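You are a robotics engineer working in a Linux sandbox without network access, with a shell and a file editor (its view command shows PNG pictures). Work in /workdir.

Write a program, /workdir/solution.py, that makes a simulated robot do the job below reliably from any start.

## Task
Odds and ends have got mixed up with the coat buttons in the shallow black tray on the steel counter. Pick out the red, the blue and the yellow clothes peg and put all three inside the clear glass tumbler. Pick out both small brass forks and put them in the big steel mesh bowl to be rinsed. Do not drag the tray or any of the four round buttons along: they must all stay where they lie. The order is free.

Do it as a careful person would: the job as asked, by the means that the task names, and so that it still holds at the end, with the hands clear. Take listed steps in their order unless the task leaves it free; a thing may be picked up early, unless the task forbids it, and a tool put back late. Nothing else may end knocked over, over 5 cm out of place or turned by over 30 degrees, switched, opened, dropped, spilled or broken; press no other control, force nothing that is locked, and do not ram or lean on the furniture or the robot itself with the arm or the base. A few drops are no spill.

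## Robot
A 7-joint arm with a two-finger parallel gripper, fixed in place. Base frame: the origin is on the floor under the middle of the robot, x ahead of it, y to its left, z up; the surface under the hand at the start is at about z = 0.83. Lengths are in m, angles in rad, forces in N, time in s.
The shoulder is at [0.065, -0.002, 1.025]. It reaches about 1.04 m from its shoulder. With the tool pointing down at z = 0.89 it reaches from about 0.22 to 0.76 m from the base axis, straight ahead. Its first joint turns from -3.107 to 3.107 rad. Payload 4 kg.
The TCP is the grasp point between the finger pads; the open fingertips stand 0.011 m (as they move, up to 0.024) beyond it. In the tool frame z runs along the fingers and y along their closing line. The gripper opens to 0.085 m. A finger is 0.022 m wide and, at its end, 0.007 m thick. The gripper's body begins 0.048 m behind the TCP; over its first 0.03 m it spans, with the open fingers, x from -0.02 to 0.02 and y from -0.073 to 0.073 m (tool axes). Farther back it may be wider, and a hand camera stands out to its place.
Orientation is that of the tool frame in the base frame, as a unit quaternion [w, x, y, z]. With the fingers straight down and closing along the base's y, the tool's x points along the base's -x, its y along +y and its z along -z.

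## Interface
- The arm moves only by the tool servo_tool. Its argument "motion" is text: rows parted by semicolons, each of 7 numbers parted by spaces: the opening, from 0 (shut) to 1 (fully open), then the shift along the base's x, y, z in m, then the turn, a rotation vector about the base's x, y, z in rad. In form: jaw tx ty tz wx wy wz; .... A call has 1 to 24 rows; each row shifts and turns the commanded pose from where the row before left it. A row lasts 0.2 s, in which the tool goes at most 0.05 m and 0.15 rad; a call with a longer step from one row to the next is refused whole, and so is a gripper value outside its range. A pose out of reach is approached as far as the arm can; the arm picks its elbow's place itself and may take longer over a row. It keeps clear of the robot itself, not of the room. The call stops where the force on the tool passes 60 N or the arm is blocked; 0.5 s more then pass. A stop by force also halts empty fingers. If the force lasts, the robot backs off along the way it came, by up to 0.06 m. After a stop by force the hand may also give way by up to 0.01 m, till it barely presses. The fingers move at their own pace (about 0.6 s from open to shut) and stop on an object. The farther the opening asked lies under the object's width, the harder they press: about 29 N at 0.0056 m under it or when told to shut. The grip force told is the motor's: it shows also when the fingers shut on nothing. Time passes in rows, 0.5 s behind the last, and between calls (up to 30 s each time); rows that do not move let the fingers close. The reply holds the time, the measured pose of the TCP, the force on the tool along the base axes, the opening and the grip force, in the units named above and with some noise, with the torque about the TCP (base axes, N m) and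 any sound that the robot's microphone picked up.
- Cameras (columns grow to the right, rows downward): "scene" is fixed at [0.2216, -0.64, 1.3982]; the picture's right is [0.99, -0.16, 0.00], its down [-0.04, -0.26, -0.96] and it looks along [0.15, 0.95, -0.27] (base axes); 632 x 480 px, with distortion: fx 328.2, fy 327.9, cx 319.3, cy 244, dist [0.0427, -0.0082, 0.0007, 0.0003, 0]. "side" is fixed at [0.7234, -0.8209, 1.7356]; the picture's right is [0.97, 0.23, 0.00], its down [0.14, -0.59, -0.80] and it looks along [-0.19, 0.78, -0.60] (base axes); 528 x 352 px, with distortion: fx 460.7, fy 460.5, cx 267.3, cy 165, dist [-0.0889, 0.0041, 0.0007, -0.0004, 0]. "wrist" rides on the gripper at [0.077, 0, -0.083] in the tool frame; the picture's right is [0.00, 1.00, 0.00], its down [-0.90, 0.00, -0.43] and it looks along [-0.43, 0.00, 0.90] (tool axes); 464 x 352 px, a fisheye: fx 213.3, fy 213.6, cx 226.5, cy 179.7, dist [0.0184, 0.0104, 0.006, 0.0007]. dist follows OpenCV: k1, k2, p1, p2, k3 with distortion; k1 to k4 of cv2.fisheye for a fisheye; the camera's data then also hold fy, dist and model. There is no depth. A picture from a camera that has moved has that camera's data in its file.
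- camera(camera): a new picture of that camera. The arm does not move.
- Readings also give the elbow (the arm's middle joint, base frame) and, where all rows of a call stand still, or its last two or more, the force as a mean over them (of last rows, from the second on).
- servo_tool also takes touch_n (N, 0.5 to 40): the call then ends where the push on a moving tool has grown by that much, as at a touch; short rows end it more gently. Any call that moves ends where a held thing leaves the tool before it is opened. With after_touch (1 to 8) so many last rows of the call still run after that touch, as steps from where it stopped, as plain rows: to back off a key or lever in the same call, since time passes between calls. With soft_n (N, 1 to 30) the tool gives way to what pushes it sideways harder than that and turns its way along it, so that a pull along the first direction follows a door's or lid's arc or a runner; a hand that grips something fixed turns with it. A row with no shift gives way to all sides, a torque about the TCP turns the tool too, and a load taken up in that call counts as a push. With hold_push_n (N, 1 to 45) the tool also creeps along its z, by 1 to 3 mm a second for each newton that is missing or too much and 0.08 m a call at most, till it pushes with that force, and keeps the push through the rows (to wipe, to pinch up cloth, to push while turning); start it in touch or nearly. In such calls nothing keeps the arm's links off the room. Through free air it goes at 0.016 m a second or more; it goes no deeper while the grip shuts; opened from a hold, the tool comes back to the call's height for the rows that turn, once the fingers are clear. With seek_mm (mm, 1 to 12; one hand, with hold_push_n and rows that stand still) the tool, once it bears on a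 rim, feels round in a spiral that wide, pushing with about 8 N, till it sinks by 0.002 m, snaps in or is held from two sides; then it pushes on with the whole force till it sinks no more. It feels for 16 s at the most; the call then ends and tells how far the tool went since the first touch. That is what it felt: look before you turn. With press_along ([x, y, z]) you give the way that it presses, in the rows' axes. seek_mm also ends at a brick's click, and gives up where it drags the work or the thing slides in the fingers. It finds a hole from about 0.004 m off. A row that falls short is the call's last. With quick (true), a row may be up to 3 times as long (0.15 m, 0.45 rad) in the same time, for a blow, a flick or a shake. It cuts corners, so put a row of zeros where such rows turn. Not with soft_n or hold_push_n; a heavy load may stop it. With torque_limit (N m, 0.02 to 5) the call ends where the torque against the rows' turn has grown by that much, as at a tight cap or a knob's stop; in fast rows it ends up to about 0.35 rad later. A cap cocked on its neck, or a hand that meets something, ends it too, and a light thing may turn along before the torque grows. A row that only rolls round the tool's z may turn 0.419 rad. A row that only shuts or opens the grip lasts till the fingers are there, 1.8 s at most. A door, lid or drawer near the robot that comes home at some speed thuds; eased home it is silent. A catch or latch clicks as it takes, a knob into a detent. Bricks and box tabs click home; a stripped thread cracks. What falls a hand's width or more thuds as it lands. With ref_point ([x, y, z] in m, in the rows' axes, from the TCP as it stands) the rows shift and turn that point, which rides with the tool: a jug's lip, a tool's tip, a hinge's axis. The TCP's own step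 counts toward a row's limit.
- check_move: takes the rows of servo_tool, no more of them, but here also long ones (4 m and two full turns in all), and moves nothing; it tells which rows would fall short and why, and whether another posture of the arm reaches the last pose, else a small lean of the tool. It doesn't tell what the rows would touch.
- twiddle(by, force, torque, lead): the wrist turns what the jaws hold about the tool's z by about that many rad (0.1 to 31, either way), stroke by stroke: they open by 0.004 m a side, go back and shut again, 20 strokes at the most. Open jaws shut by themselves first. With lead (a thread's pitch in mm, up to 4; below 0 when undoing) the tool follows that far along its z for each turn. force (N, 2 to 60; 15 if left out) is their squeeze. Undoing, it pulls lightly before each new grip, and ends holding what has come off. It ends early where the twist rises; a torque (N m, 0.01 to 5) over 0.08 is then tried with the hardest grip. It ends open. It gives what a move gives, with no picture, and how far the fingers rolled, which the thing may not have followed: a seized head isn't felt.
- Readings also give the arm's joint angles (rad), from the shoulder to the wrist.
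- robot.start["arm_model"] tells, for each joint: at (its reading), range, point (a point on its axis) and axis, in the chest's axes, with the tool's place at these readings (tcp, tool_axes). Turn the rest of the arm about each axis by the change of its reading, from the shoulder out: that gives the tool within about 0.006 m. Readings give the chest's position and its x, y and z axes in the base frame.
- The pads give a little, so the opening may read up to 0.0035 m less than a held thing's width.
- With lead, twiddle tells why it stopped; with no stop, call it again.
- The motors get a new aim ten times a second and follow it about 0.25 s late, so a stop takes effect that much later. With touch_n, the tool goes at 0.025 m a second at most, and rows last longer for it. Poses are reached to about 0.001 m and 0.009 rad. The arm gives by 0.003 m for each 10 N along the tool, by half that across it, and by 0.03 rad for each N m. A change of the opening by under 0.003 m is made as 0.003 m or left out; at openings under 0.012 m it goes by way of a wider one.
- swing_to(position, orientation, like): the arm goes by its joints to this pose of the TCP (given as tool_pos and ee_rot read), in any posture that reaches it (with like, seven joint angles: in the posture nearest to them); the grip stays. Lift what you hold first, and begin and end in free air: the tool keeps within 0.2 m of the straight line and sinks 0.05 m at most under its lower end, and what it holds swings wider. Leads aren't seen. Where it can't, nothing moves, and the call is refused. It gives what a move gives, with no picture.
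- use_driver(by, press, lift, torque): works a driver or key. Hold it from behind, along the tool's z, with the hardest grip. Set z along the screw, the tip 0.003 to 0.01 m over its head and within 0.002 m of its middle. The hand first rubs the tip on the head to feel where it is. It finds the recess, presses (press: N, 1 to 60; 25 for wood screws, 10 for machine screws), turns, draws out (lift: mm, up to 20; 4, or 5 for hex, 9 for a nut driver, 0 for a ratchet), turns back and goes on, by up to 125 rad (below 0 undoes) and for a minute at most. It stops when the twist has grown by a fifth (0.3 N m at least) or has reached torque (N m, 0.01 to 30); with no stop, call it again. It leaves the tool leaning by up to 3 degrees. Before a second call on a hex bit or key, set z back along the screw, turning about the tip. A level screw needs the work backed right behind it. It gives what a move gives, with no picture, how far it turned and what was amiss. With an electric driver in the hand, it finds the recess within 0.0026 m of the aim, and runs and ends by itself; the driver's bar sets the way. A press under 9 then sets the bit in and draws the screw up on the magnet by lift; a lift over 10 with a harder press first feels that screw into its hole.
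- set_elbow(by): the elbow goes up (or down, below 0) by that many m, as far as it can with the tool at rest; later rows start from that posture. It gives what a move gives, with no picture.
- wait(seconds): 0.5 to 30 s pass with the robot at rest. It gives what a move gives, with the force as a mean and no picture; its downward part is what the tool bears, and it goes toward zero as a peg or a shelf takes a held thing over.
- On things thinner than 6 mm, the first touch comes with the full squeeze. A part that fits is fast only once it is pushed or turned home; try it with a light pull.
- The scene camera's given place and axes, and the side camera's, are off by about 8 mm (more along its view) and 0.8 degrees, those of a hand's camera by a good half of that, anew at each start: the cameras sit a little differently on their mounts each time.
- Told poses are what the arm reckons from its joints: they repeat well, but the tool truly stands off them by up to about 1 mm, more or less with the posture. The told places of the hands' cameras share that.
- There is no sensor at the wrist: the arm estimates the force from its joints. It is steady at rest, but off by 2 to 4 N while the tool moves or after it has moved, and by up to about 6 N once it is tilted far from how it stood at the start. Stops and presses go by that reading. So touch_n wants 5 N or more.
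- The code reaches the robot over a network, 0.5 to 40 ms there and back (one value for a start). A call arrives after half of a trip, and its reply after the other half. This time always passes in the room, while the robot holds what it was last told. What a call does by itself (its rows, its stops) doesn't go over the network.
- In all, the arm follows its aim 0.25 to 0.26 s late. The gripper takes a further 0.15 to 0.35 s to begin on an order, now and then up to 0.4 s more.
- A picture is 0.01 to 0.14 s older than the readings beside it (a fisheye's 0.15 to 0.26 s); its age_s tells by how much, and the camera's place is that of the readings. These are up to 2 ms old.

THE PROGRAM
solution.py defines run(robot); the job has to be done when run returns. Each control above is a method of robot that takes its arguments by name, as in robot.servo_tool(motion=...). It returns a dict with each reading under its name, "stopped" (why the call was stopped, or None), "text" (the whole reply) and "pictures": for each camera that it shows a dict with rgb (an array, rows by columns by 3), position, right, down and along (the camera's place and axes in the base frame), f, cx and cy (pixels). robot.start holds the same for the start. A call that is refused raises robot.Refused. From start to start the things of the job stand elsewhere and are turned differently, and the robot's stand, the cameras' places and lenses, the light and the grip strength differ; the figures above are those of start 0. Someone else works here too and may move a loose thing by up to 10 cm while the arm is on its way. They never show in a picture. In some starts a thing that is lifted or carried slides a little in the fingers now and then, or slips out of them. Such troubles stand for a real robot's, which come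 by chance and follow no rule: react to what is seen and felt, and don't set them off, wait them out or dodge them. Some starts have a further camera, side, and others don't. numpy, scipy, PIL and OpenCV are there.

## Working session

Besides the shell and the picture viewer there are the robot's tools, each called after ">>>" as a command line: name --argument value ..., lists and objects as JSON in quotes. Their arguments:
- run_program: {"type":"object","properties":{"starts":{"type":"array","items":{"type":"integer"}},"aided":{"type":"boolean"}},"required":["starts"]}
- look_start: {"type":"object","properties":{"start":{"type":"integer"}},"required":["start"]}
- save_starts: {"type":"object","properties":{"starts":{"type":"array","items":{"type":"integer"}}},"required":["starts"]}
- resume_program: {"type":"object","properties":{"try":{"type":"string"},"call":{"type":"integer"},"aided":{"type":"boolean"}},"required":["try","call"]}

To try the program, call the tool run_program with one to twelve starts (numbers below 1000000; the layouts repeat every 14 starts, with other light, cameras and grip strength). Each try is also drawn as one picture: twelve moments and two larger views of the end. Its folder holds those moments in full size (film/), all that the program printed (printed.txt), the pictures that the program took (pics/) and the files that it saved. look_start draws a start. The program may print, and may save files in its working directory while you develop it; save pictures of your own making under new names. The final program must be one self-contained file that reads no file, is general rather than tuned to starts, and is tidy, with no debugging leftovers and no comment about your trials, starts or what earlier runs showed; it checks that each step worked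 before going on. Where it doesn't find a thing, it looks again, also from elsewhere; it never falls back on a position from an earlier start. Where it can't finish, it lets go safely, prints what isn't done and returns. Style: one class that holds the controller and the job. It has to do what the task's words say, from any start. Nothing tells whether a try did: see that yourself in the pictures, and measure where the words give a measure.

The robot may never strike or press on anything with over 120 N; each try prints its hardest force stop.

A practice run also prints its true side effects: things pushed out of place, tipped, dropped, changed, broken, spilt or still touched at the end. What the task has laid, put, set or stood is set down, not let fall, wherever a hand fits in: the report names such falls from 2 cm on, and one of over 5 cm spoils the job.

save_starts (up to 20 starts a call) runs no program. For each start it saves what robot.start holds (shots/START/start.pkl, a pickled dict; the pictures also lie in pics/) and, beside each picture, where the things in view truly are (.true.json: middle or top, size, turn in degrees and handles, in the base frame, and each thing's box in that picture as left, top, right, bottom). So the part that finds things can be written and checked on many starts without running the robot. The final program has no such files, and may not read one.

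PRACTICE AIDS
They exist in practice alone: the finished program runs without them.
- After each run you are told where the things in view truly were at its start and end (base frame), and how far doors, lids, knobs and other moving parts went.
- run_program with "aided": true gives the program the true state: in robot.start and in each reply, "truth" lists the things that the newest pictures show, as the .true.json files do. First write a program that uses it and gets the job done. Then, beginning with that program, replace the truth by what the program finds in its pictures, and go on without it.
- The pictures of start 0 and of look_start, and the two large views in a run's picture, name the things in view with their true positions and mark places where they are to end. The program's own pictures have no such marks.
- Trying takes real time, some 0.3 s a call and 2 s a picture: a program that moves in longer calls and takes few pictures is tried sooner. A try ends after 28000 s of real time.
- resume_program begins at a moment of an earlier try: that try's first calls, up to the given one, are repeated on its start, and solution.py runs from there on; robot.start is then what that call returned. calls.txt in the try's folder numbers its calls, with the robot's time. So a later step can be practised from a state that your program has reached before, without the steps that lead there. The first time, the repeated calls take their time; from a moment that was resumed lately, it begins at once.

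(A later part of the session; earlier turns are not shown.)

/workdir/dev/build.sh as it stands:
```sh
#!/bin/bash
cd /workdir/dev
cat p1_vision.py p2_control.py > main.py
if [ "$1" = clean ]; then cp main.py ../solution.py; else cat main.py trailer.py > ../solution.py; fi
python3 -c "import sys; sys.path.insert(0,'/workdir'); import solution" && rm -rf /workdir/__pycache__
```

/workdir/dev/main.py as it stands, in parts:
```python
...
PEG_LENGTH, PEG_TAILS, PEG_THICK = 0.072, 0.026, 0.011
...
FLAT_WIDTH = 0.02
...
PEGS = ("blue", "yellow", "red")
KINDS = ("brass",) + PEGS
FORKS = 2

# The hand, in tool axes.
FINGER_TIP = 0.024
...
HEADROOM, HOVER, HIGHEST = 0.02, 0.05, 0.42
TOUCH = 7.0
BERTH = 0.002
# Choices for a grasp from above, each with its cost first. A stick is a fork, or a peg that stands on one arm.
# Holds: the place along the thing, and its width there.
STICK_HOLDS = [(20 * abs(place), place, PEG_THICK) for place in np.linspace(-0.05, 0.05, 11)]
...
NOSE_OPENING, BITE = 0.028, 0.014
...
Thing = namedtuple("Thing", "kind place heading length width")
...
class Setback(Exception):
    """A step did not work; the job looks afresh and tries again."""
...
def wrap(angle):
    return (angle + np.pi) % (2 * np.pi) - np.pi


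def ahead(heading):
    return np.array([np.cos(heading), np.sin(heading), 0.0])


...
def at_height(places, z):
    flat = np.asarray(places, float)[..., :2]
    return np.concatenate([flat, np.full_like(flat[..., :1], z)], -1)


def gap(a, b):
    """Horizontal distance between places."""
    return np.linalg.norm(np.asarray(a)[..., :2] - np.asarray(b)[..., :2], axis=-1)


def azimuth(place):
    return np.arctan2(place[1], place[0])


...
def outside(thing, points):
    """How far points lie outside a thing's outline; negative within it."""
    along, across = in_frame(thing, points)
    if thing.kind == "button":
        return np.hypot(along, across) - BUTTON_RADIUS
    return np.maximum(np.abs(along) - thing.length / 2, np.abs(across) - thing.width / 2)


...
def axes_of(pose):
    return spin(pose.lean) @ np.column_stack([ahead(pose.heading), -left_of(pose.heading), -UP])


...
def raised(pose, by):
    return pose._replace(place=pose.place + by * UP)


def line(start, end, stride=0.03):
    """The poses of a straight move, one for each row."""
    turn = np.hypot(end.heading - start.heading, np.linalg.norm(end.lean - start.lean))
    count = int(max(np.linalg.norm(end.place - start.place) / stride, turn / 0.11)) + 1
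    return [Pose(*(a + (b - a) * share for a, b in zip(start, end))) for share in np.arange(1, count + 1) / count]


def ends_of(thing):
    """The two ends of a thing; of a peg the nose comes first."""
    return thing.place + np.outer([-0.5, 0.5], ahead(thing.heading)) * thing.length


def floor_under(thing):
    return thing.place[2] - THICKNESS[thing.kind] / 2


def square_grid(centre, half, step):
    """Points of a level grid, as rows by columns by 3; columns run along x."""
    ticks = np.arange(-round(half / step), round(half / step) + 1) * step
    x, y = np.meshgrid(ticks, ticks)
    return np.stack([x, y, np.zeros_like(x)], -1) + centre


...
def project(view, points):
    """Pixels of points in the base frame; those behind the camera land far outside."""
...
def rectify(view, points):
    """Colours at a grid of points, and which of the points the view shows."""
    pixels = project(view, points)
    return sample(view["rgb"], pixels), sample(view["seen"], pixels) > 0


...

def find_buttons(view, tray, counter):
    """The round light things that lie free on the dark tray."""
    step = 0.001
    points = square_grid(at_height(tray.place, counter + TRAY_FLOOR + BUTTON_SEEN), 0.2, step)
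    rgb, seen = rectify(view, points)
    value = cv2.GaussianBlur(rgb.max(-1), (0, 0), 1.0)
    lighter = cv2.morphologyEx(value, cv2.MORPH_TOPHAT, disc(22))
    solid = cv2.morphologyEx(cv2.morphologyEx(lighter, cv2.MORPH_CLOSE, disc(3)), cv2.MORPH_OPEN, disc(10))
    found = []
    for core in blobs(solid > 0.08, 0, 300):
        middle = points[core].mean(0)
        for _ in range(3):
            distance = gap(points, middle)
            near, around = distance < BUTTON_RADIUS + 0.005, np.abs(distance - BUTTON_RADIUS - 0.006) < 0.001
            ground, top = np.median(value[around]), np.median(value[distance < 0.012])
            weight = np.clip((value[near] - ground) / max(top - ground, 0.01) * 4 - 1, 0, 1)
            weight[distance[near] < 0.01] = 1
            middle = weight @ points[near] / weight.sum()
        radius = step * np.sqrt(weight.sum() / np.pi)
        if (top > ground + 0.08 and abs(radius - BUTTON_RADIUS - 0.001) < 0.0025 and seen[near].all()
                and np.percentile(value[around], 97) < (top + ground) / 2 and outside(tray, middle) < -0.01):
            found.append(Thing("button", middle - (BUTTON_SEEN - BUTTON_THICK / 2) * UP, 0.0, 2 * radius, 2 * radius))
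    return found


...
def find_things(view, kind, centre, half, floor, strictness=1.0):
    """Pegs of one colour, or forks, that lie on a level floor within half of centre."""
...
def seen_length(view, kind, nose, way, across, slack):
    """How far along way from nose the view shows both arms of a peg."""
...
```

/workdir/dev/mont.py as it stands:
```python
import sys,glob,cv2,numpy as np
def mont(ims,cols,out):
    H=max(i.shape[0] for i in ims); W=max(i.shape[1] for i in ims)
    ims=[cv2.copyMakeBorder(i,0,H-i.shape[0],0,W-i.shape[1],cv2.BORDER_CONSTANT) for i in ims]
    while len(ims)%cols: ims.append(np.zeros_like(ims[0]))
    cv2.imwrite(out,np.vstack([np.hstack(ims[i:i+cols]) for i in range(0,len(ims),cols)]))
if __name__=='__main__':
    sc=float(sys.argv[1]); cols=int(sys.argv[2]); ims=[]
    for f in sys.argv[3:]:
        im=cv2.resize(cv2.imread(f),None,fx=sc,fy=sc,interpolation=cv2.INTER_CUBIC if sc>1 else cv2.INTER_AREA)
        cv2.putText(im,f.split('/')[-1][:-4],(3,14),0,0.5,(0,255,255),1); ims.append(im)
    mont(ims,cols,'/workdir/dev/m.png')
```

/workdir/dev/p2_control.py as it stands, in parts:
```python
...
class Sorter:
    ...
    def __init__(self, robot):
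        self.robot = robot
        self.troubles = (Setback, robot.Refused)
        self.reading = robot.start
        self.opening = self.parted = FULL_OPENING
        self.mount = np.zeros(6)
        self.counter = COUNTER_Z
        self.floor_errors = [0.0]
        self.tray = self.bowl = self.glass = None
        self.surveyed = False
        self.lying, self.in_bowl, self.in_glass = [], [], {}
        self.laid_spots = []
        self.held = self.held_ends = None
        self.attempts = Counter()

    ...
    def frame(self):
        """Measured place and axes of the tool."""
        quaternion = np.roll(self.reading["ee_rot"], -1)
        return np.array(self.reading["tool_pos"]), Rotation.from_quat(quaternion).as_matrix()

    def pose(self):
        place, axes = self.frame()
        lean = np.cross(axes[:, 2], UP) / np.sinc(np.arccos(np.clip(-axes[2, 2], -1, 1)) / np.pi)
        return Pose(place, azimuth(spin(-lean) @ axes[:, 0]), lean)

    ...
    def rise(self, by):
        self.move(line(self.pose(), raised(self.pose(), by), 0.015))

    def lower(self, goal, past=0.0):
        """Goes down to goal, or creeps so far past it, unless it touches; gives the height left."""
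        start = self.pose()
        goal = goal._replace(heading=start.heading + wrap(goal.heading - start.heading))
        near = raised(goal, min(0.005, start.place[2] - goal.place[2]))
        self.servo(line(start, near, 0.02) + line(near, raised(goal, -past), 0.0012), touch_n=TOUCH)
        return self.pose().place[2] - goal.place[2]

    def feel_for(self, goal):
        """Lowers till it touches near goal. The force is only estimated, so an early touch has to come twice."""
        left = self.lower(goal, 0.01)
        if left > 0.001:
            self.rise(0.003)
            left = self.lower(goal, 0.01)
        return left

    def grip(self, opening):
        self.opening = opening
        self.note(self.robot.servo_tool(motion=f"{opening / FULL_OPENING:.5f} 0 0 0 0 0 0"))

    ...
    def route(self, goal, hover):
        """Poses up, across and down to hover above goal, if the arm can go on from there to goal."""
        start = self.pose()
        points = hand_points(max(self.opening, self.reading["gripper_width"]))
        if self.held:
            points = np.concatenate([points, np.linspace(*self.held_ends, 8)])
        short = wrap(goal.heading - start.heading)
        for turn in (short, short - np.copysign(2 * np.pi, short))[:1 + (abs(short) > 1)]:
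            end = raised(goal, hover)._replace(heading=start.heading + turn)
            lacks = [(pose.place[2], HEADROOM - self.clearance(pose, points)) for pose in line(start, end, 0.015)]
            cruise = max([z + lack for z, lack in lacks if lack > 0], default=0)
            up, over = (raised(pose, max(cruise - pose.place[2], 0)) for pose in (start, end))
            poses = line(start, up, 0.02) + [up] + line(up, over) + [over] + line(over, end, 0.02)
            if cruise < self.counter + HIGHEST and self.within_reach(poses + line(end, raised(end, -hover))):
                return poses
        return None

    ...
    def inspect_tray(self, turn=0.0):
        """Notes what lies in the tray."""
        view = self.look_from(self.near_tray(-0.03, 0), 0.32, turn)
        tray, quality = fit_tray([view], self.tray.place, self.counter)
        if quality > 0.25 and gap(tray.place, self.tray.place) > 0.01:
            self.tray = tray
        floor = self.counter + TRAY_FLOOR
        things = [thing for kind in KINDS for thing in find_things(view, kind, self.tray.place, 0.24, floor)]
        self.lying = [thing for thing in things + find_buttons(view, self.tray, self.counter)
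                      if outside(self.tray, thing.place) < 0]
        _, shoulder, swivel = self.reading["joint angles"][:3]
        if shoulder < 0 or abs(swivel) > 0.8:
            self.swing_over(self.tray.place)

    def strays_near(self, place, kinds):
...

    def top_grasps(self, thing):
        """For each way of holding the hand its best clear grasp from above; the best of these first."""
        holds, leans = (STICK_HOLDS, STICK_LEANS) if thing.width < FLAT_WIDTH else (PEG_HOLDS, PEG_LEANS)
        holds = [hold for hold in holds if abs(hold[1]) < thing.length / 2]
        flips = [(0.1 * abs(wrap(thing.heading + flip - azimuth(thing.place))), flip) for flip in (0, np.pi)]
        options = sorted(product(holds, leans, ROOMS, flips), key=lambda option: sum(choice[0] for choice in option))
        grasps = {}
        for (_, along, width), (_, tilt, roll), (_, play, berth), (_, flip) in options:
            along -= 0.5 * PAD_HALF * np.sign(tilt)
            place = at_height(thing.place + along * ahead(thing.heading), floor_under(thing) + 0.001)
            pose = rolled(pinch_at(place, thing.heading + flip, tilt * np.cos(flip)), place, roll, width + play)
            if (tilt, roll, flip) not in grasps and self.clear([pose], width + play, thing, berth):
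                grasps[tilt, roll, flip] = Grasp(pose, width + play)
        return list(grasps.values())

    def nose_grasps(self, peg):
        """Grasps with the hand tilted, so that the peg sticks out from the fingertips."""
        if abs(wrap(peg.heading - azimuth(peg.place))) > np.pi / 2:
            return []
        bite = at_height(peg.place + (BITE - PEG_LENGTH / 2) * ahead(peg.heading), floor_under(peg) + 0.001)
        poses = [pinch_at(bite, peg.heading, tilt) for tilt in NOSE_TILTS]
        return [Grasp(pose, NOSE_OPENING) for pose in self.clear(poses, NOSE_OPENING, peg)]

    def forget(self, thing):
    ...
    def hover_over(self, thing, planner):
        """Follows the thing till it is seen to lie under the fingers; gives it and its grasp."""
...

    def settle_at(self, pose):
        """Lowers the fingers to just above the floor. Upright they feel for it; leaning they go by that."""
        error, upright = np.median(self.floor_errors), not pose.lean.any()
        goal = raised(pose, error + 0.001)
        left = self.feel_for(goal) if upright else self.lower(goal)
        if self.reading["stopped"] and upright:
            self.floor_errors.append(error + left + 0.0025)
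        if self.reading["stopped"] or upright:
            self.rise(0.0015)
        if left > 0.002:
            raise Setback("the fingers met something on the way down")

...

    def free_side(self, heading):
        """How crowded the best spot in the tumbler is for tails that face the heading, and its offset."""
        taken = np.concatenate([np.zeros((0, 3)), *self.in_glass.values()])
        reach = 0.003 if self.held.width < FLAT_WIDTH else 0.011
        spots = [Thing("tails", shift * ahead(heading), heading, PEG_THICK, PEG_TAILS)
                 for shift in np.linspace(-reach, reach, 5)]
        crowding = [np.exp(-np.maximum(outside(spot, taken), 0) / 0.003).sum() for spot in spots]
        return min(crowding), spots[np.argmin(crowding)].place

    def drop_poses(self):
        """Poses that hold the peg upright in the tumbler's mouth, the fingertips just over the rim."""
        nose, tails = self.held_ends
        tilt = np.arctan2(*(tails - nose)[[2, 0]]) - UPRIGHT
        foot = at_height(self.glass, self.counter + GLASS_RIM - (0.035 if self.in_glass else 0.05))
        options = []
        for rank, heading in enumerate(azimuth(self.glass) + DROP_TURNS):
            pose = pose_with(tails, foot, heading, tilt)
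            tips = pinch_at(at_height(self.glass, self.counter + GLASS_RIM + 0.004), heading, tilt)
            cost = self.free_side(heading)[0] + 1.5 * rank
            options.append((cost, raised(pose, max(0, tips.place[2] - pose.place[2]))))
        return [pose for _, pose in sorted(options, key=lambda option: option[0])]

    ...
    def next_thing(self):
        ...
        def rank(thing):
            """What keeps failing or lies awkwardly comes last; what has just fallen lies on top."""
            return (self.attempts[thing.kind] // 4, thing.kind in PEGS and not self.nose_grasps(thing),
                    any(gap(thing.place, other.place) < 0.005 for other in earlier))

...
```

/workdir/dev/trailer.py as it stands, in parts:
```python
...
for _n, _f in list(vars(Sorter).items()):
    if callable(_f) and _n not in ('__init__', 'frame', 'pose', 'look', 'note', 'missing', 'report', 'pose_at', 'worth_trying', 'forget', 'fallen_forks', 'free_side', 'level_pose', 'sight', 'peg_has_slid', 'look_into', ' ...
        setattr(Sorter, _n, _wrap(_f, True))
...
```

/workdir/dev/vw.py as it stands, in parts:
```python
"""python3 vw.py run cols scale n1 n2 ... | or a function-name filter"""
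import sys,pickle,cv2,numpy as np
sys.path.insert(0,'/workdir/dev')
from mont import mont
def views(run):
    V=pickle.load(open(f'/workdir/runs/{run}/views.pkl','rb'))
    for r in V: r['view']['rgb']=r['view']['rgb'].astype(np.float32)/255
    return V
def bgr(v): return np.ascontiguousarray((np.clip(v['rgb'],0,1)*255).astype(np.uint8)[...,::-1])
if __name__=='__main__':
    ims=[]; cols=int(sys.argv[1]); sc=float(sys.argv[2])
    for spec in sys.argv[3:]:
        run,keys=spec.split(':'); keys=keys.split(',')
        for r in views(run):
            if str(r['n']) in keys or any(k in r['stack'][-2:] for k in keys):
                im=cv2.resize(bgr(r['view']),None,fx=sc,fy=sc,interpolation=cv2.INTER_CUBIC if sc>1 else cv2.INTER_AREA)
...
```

```bash
cd /workdir/dev && python3 - <<'E'
def rep(a,b):
    global s
    assert s.count(a)==1,(a,s.count(a))
    s=s.replace(a,b)
s=open('p1_vision.py').read()
rep('FORKS = 2\n','FORKS, BUTTONS = 2, 4\n')
rep('''def find_buttons(view, tray, counter):
    """The round light things that lie free on the dark tray."""''','''def find_buttons(view, tray, counter, others=()):
    """The round light things on the dark tray that touch nothing but the other things given."""''')
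rep('''    solid = cv2.morphologyEx(cv2.morphologyEx(lighter''','''    for other in others:
        covered = outside(other, points) < 0.002
        value[covered] -= lighter[covered]
        lighter[covered] = 0
    solid = cv2.morphologyEx(cv2.morphologyEx(lighter''')
rep('''def line(start, end, stride=0.03):''','''def line(start, end, stride=0.04):''')
rep('''def ends_of(thing):''','''def leg(start, end, stride=0.04):
    """A straight move with a pause at its end, so that no corner is cut; nothing if there is no way to go."""
    return [] if all(np.allclose(a, b, atol=1e-4) for a, b in zip(start, end)) else line(start, end, stride) + [end]


def ends_of(thing):''')
rep('''TOUCH = 7.0
''','''TOUCH = 7.0
# What a hold costs more for each grasp that has missed near it.
MISS_COST = 3
''')
open('p1_vision.py','w').write(s)

s=open('p2_control.py').read()
rep('''        self.laid_spots = []
''','''        self.laid_spots, self.misses = [], []
''')
rep('''            poses = line(start, up, 0.02) + [up] + line(up, over) + [over] + line(over, end, 0.02)
''','''            poses = leg(start, up, 0.03) + leg(up, over) + leg(over, end, 0.02)
            poses = poses[:-1] or [end]
''')
rep('''        things = [thing for kind in KINDS for thing in find_things(view, kind, self.tray.place, 0.24, floor)]
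        self.lying = [thing for thing in things + find_buttons(view, self.tray, self.counter)
                      if outside(self.tray, thing.place) < 0]
''','''        things = [thing for kind in KINDS for thing in find_things(view, kind, self.tray.place, 0.24, floor)
                  if outside(self.tray, thing.place) < 0]
        buttons = find_buttons(view, self.tray, self.counter, things)
        hidden = [old for old in self.lying
                  if old.kind == "button" and all(gap(old.place, new.place) > 0.025 for new in buttons)]
        self.lying = things + (buttons + hidden)[:BUTTONS]
''')
rep('''    def top_grasps(self, thing):''','''    def misses_near(self, place, reach=0.025):
        return sum(gap(place, miss) < reach for miss in self.misses)

    def top_grasps(self, thing):''')
rep('''        holds = [hold for hold in holds if abs(hold[1]) < thing.length / 2]
''','''        holds = [(cost + MISS_COST * self.misses_near(thing.place + along * ahead(thing.heading)), along, width)
                 for cost, along, width in holds if abs(along) < thing.length / 2]
''')
rep('''        if abs(wrap(peg.heading - azimuth(peg.place))) > np.pi / 2:
            return []
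        bite = at_height(peg.place + (BITE - PEG_LENGTH / 2) * ahead(peg.heading), floor_under(peg) + 0.001)
''','''        bite = at_height(peg.place + (BITE - PEG_LENGTH / 2) * ahead(peg.heading), floor_under(peg) + 0.001)
        if abs(wrap(peg.heading - azimuth(peg.place))) > np.pi / 2 or self.misses_near(bite) > 1:
            return []
''')
old=s[s.index('    def settle_at(self, pose):'):s.index('        place, axes = self.frame()\n        self.held, self.held_ends = thing')]
rep(old,'''    def close_on(self, grasp):
        """Shuts the fingers just above the floor; tells whether they hold something.

        Upright they feel for the floor; leaning they go by what they have felt before.
        """
        self.opening = self.parted = grasp.opening
        error, upright = np.median(self.floor_errors), not grasp.pose.lean.any()
        goal = raised(grasp.pose, error + 0.001)
        left = self.feel_for(goal) if upright else self.lower(goal)
        touched = bool(self.reading["stopped"])
        if touched or upright:
            self.rise(0.0015)
        if left > 0.002:
            return False
        self.grip(0.0)
        holding = 0.002 < self.reading["gripper_width"] < self.parted - 0.002
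        if holding and touched and upright:
            self.floor_errors.append(error + left + 0.0025)
        return holding

    def pick(self, thing, planner):
        """Takes the thing by one of the grasps that planner gives for it, and lifts it."""
        thing, grasp = self.hover_over(thing, planner)
        if not self.close_on(grasp):
            self.misses.append(grasp.pose.place + FINGER_TIP * axes_of(grasp.pose)[:, 2])
            raise Setback("the fingers did not get hold of it")
''')
rep('''            return (self.attempts[thing.kind] // 4, thing.kind in PEGS and not self.nose_grasps(thing),
''','''            return (self.attempts[thing.kind] // 4, self.misses_near(thing.place, thing.length / 2) // 2,
                    thing.kind in PEGS and not self.nose_grasps(thing),
''')
open('p2_control.py','w').write(s)
t=open('trailer.py').read()
t=t.replace("'missing', 'report',","'missing', 'misses_near', 'report',")
open('trailer.py','w').write(t)
E
./build.sh; awk 'length>120{print FILENAME": "FNR": "length}' main.py
cat > t_buttons.py <<'E'
"""buttons found in all inspect_tray views, with and without masking"""
import sys,glob; sys.path.insert(0,'/workdir/dev')
import numpy as np, main as M, collections
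from vw import views
C=collections.Counter()
for d in sorted(glob.glob('/workdir/runs/03[2-5]*')):
    run=d.split('/')[-1]
    for r in views(run):
        if 'inspect_tray' not in r['stack']: continue
        tray=M.Thing(*r['tray']); c=r['counter']; v=r['view']
        things=[t for k in M.KINDS for t in M.find_things(v,k,tray.place,0.24,c+M.TRAY_FLOOR) if M.outside(tray,t.place)<0]
        a,b=M.find_buttons(v,tray,c),M.find_buttons(v,tray,c,things)
        C[len(a),len(b)]+=1
        if len(b)!=4: print(run,r['n'],len(a),len(b))
        if run=='035_start48' and r['n']==47 or run=='032_start37' and r['n']==45: print(run,[np.round(x.place[:2],3).tolist() for x in b])
print(C)
E
python3 t_buttons.py | tail -14
```

```text
032_start37 [[0.525, -0.435], [0.375, -0.392], [0.609, -0.385], [0.451, -0.349]]
035_start48 [[0.522, -0.445], [0.373, -0.39], [0.609, -0.384], [0.454, -0.334]]
Counter({(4, 4): 152, (3, 4): 15, (2, 4): 3})
```

>>> resume_program --try "035_start48" --call 41

```text
start 48: the program ran to its end; ended at 350 s after 211 calls; force stops 0; side effects: none; picture: runs/036_start48/film.png
truly, at the start (base frame, m): red clothes peg middle [0.404, -0.345, 0.839], turned -90.0 degrees; glass tumbler middle [0.391, -0.608, 0.885], turned -12.0 degrees; blue clothes peg middle [0.41, -0.441, 0.839], turned 0.0 degrees; yellow clothes peg middle [0.57, -0.346, 0.839], turned 0.0 degrees; brass fruit fork middle [0.575, -0.425, 0.836], turned -60.0 degrees; mesh rinsing bowl middle [0.465, -0.1, 0.893], turned -90.0 degrees; brass fruit fork middle [0.49, -0.385, 0.836], turned -90.0 degrees; grey coat button middle [0.375, -0.39, 0.837], turned -90.0 degrees; white coat button middle [0.455, -0.335, 0.837], turned -90.0 degrees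; brown coat button middle [0.525, -0.435, 0.837], turned -90.0 degrees; green coat button middle [0.61, -0.385, 0.837], turned -90.0 degrees; red clothes peg one arm middle [0.416, -0.344, 0.839], turned to -0.0 degrees (shut 0.0, open 24.0); blue clothes peg one arm middle [0.409, -0.429, 0.839], turned to -0.0 degrees (shut 0.0, open 24.0)
truly, at the end (base frame, m): red clothes peg middle [0.4, -0.613, 0.904], turned 170.0 degrees; glass tumbler middle [0.391, -0.608, 0.885], turned -12.0 degrees; blue clothes peg middle [0.403, -0.6, 0.87], turned 146.0 degrees; yellow clothes peg middle [0.378, -0.595, 0.871], turned -30.0 degrees; brass fruit fork middle [0.485, -0.085, 0.837], turned -63.0 degrees; mesh rinsing bowl middle [0.465, -0.1, 0.893], turned -90.0 degrees; brass fruit fork middle [0.438, -0.096, 0.837], turned -90.0 degrees; grey coat button middle [0.375, -0.39, 0.837], turned -90.0 degrees; white coat button middle [0.455, -0.335, 0.837], turned -90.0 degrees; brown coat button middle [0.523, -0.446, 0.837], turned -92.0 degrees; green coat button middle [0.61, -0.385, 0.837], turned -90.0 degrees; red clothes peg one arm middle [0.39, -0.615, 0.91], turned to -0.0 degrees (shut 0.0, open 24.0); yellow clothes peg one arm middle [0.374, -0.606, 0.873], turned to -0.0 degrees (shut 0.0, open 24.0); blue clothes peg one arm middle [0.397, -0.61, 0.872], turned to -0.0 degrees (shut 0.0, open 24.0); pink scouring wad middle [0.368, -0.796, 0.858]; dish soap block middle [0.49, -0.74, 0.848], turned -90.0 degrees
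truly, parts that move: red clothes peg one arm turns from 0 (shut) to 24 (open) degrees: -0 at the start, -0 to -0 on the way, -0 at the end; blue clothes peg one arm turns from 0 (shut) to 24 (open) degrees: -0 at the start, -0 to -0 on the way, -0 at the end; yellow clothes peg one arm turns from 0 (shut) to 24 (open) degrees: -0 at the start, -0 to -0 on the way, -0 at the end; kitchen gas cock turns from 0 (shut) to 90 (open) degrees: 90 at the start, 90 to 90 on the way, 90 at the end
Setback: it slipped out of the fingers
Setback: the fingers did not get hold of it
Setback: it slipped out of the fingers
Done.
```

```bash
cd /workdir/dev && cat > t_astride.py <<'E'
import sys; sys.path.insert(0,'/workdir/dev')
import cv2,numpy as np, main as M
from vw import views,bgr
from mont import mont
ims=[]
for run in sys.argv[1:]:
    V=views(run)
    ent=[i for i,r in enumerate(V) if 'enter_glass' in r['stack'][-2:]]
    gl=[i for i,r in enumerate(V) if 'inspect_glass' in r['stack']]
    last=ent[-1]; before=[i for i in gl if i<last][-1]; after=[i for i in gl if i>last][0]
    place,axes=V[last]['frame']; ends=V[last]['held'][1]@axes.T+place
    for i in (before,last,after):
        r=V[i]; g=r['glass']; v=r['view']
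        if i==last:
            c=M.project(v,g+0.09*M.UP); h=80
            im=cv2.getRectSubPix(bgr(v),(2*h,2*h),(float(c[0]),float(c[1]))); im=cv2.resize(im,(240,240),interpolation=cv2.INTER_CUBIC)
        else:
            pts=M.square_grid(g+0.07*M.UP,0.04,0.04/120)[:240,:240]
            im=np.ascontiguousarray((np.clip(M.rectify(v,pts)[0],0,1)*255).astype(np.uint8)[...,::-1])
            if i==before:
                for s in (-1,1):
                    p=(ends[1]+s*0.011*axes[:,1]-g)[:2]/0.04*120+120
                    cv2.circle(im,tuple(int(a) for a in p),9,(0,255,0),1)
        ims.append(im)
mont(ims,6,'/workdir/dev/m.png')
E
python3 t_astride.py 030_start28 035_start49 036_start48 035_start47
```

```text
(no output)
```

View /workdir/dev/m.png

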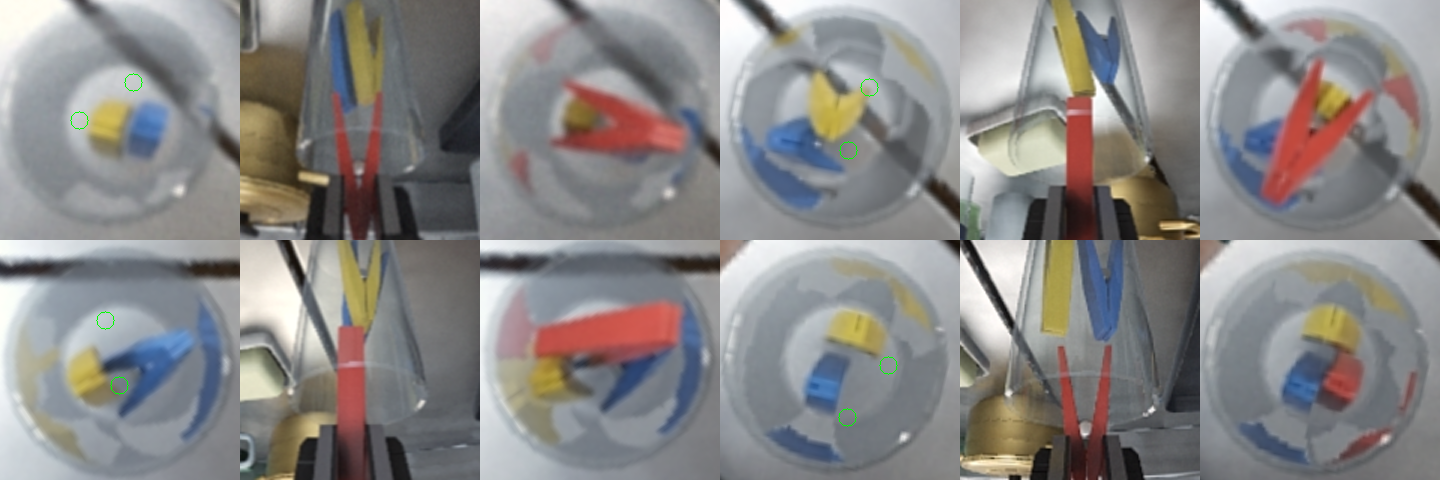

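```bash
cd /workdir/dev && python3 - <<'E'
def rep(a,b):
    global s
    assert s.count(a)==1,(a,s.count(a))
    s=s.replace(a,b)
s=open('p2_control.py').read()
old=s[s.index('    def free_side(self, heading):'):s.index('    def drop_poses(self):')]
rep(old,'''    def free_side(self, heading):
        """For the hand at the heading: how crowded the tumbler's best spot is for the tails, and the shift to it."""
        taken = np.concatenate([np.zeros((0, 3)), *self.in_glass.values()])
        way, aside = heading, np.zeros(3)
        if self.held.width < FLAT_WIDTH:
            way, aside = heading + np.pi / 2, (PEG_TAILS - PEG_THICK) / 2 * ahead(heading)
        spots = [Thing("tails", shift * ahead(way), way, PEG_THICK, PEG_TAILS)
                 for shift in np.linspace(-0.011, 0.011, 5)]
        crowding = [np.exp(-np.maximum(outside(spot, taken), 0) / 0.003).sum() for spot in spots]
        return min(crowding), spots[np.argmin(crowding)].place - aside

''')
open('p2_control.py','w').write(s)
E
./build.sh; awk 'length>120{print FILENAME": "FNR": "length}' main.py
grep -E "> glass_peg|< \(blue|seen_length.*blue|> set_down" ../runs/035_start44/debug.txt | uniq | sed -E 's/^ +//' | cut -c1-100; python3 vw.py 5 0.62 035_start44:76,80,84,97,100,157,161,165,139,136
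```

```text
> set_down  P([0.3451 0.3512 0.8609] -46 0)
> set_down  P([0.3171 0.3083 0.8609] -16 0)
> glass_peg  blue([0.5275 0.0501 0.8399] 44 L74 W26)
< (blue([0.5283 0.0531 0.8399] 45 L77 W27), G(P([0.5048 0.0295 0.8592] 45 50) roll-0 o28))
seen_length view80 blue -> 0.0785
seen_length view84 blue -> 0.0690
> set_down  P([0.5250 0.0363 0.8597] 45 50)
> glass_peg  blue([0.5496 0.0565 0.8399] 44 L75 W27)
< (blue([0.5499 0.0584 0.8399] 43 L76 W26), G(P([0.5282 0.0379 0.8606] 43 42) roll0 o28))
> glass_peg  yellow([0.5748 0.2341 0.8399] 45 L75 W28)
> glass_peg  blue([0.5290 -0.0040 0.8399] 33 L69 W22)
< (blue([0.5265 -0.0048 0.8399] 26 L76 W25), G(P([0.5137 -0.0059 0.8627] 26 0) roll-11 o23))
> set_down  P([0.5398 0.0513 0.8599] 45 0)
> glass_peg  blue([0.5497 0.0591 0.8399] 44 L74 W27)
< (blue([0.5503 0.0608 0.8399] 45 L76 W26), G(P([0.5266 0.0375 0.8592] 45 50) roll0 o28))
seen_length view161 blue -> 0.0785
seen_length view165 blue -> 0.0775
> glass_peg  red([0.4630 0.1168 0.8399] -45 L73 W27)
> set_down  P([0.5358 0.0472 0.8599] 45 0)
> glass_peg  red([0.5486 0.0577 0.8399] 44 L74 W27)
> set_down  P([0.5244 0.0359 0.8597] 45 50)
> glass_peg  red([0.5498 0.0577 0.8399] 43 L74 W27)
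9
```

View /workdir/dev/m.png

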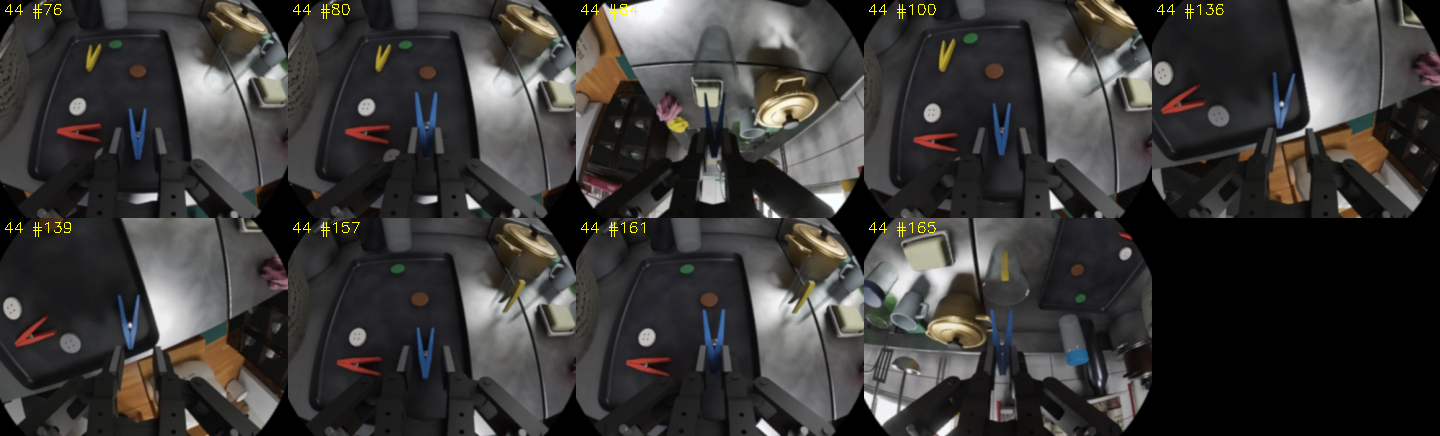

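```bash
cd /workdir/dev && cat > t_len2.py <<'E'
import sys,glob; sys.path.insert(0,'/workdir/dev')
import numpy as np, main as M
from vw import views
n=0; bad=[0,0]
for d in sorted(glob.glob('/workdir/runs/03*')):
    run=d.split('/')[-1]
    for r in views(run):
        if not r['held'] or r['held'][0]=='brass' or r['stack'][-1] not in('enter_glass','glass_peg') and r['stack'][-2] not in('enter_glass','glass_peg'): continue
        if r['width']<0.0122: continue
        kind,ends=r['held']; place,axes=r['frame']; L=np.linalg.norm(ends[1]-ends[0])
        nose,tails=ends*[1,0,1]@axes.T+place; way=(tails-nose)/L
        out=[]
        for slack,gain in((0,1),(9,1),(9,3)):
            v=dict(r['view'],rgb=r['view']['rgb']*np.float32(gain))
            out.append(M.seen_length(v,kind,nose,way,axes[:,1],slack)-L-0.001)
        n+=1; a=min(abs(x) for x in out[:2])>0.007; b=min(abs(x) for x in out)>0.007
        bad[0]+=a; bad[1]+=b
        if min(abs(x) for x in out[:2])>0.005: print(run,r['n'],kind,round(L,3),np.round(np.array(out)*1e3,1))
print(n,bad)
E
python3 t_len2.py | tail -16
```

```text
032_start36 111 yellow 0.074 [-8. -8. -8.]
035_start44 84 blue 0.077 [-8.7 -8.7 -6.7]
035_start44 207 red 0.077 [-16.1 -11.6 -11.6]
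035_start44 231 red 0.077 [-15.8  -6.3  -6.3]
196 [np.int64(3), np.int64(2)]
```

>>> run_program --starts '[50]'

```text
start 50: the program ran to its end; ended at 229 s after 164 calls; force stops 0; side effects: none; picture: runs/037_start50/film.png
truly, at the start (base frame, m): red clothes peg middle [0.404, -0.345, 0.839], turned -90.0 degrees; glass tumbler middle [0.345, -0.635, 0.885], turned 89.0 degrees; blue clothes peg middle [0.41, -0.441, 0.839], turned 0.0 degrees; yellow clothes peg middle [0.57, -0.346, 0.839], turned 0.0 degrees; brass fruit fork middle [0.575, -0.425, 0.836], turned -60.0 degrees; mesh rinsing bowl middle [0.465, -0.1, 0.893], turned -90.0 degrees; brass fruit fork middle [0.49, -0.385, 0.836], turned -90.0 degrees; grey coat button middle [0.375, -0.39, 0.837], turned -90.0 degrees; white coat button middle [0.455, -0.335, 0.837], turned -90.0 degrees; brown coat button middle [0.525, -0.435, 0.837], turned -90.0 degrees; green coat button middle [0.61, -0.385, 0.837], turned -90.0 degrees; red clothes peg one arm middle [0.416, -0.344, 0.839], turned to -0.0 degrees (shut 0.0, open 24.0); blue clothes peg one arm middle [0.409, -0.429, 0.839], turned to -0.0 degrees (shut 0.0, open 24.0); baking tray middle [0.49, -0.385, 0.842], turned 0.0 degrees; yellow clothes peg one arm middle [0.569, -0.334, 0.839], turned to -0.0 degrees (shut 0.0, open 24.0)
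truly, at the end (base frame, m): red clothes peg middle [0.33, -0.632, 0.871], turned -101.0 degrees; glass tumbler middle [0.345, -0.635, 0.885], turned 89.0 degrees; blue clothes peg middle [0.359, -0.628, 0.871], turned -104.0 degrees; yellow clothes peg middle [0.353, -0.648, 0.871], turned -29.0 degrees; brass fruit fork middle [0.484, -0.083, 0.837], turned -60.0 degrees; mesh rinsing bowl middle [0.465, -0.1, 0.893], turned -90.0 degrees; brass fruit fork middle [0.441, -0.096, 0.837], turned -90.0 degrees; grey coat button middle [0.375, -0.39, 0.837], turned -90.0 degrees; white coat button middle [0.455, -0.335, 0.837], turned -90.0 degrees; brown coat button middle [0.525, -0.435, 0.837], turned -90.0 degrees; green coat button middle [0.61, -0.385, 0.837], turned -90.0 degrees; blue clothes peg one arm middle [0.347, -0.625, 0.873], turned to -0.0 degrees (shut 0.0, open 24.0); red clothes peg one arm middle [0.333, -0.644, 0.872], turned to -0.0 degrees (shut 0.0, open 24.0); yellow clothes peg one arm middle [0.349, -0.637, 0.872], turned to -0.0 degrees (shut 0.0, open 24.0); pink scouring wad middle [0.368, -0.796, 0.858]; dish soap block middle [0.49, -0.74, 0.848], turned -90.0 degrees
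truly, parts that move: red clothes peg one arm turns from 0 (shut) to 24 (open) degrees: -0 at the start, -0 to -0 on the way, -0 at the end; blue clothes peg one arm turns from 0 (shut) to 24 (open) degrees: -0 at the start, -0 to -0 on the way, -0 at the end; yellow clothes peg one arm turns from 0 (shut) to 24 (open) degrees: -0 at the start, -0 to -0 on the way, -0 at the end
Done.
```

```bash
cd /workdir && ls dev && cat dev/build.sh && wc -l solution.py dev/p1_vision.py dev/p2_control.py
```

```text
__pycache__
build.sh
data.py
lib.py
m.png
m_scene.png
m_side.png
m_wrist.png
main.py
mont.py
p1_old.py
p1_v16.bak
p1_v32.bak
p1_v35.bak
p1_vision.py
p2_control.py
p2_old.py
p2_v16.bak
p2_v32.bak
p2_v35.bak
summ.py
t1.py
t10.py
t2.py
t3.py
t4.py
t5.py
t6.py
t7.py
t8.py
t9.py
t_astride.py
t_bowl.py
t_buttons.py
t_cal.py
t_cal2.py
t_cal3.py
t_floor.py
t_glass.py
t_glass2.py
t_glass3.py
t_held.py
t_len.py
t_len2.py
t_moves.py
t_room.py
t_room2.py
t_room3.py
t_round.py
t_round2.py
t_round3.py
t_sc.py
t_top.py
test_drop.py
test_grasps.py
trailer.py
vw.py
z1.png
z2.png
#!/bin/bash
cd /workdir/dev
cat p1_vision.py p2_control.py > main.py
if [ "$1" = clean ]; then cp main.py ../solution.py; else cat main.py trailer.py > ../solution.py; fi
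python3 -c "import sys; sys.path.insert(0,'/workdir'); import solution" && rm -rf /workdir/__pycache__
  1278 solution.py
   578 dev/p1_vision.py
   630 dev/p2_control.py
  2486 total
```

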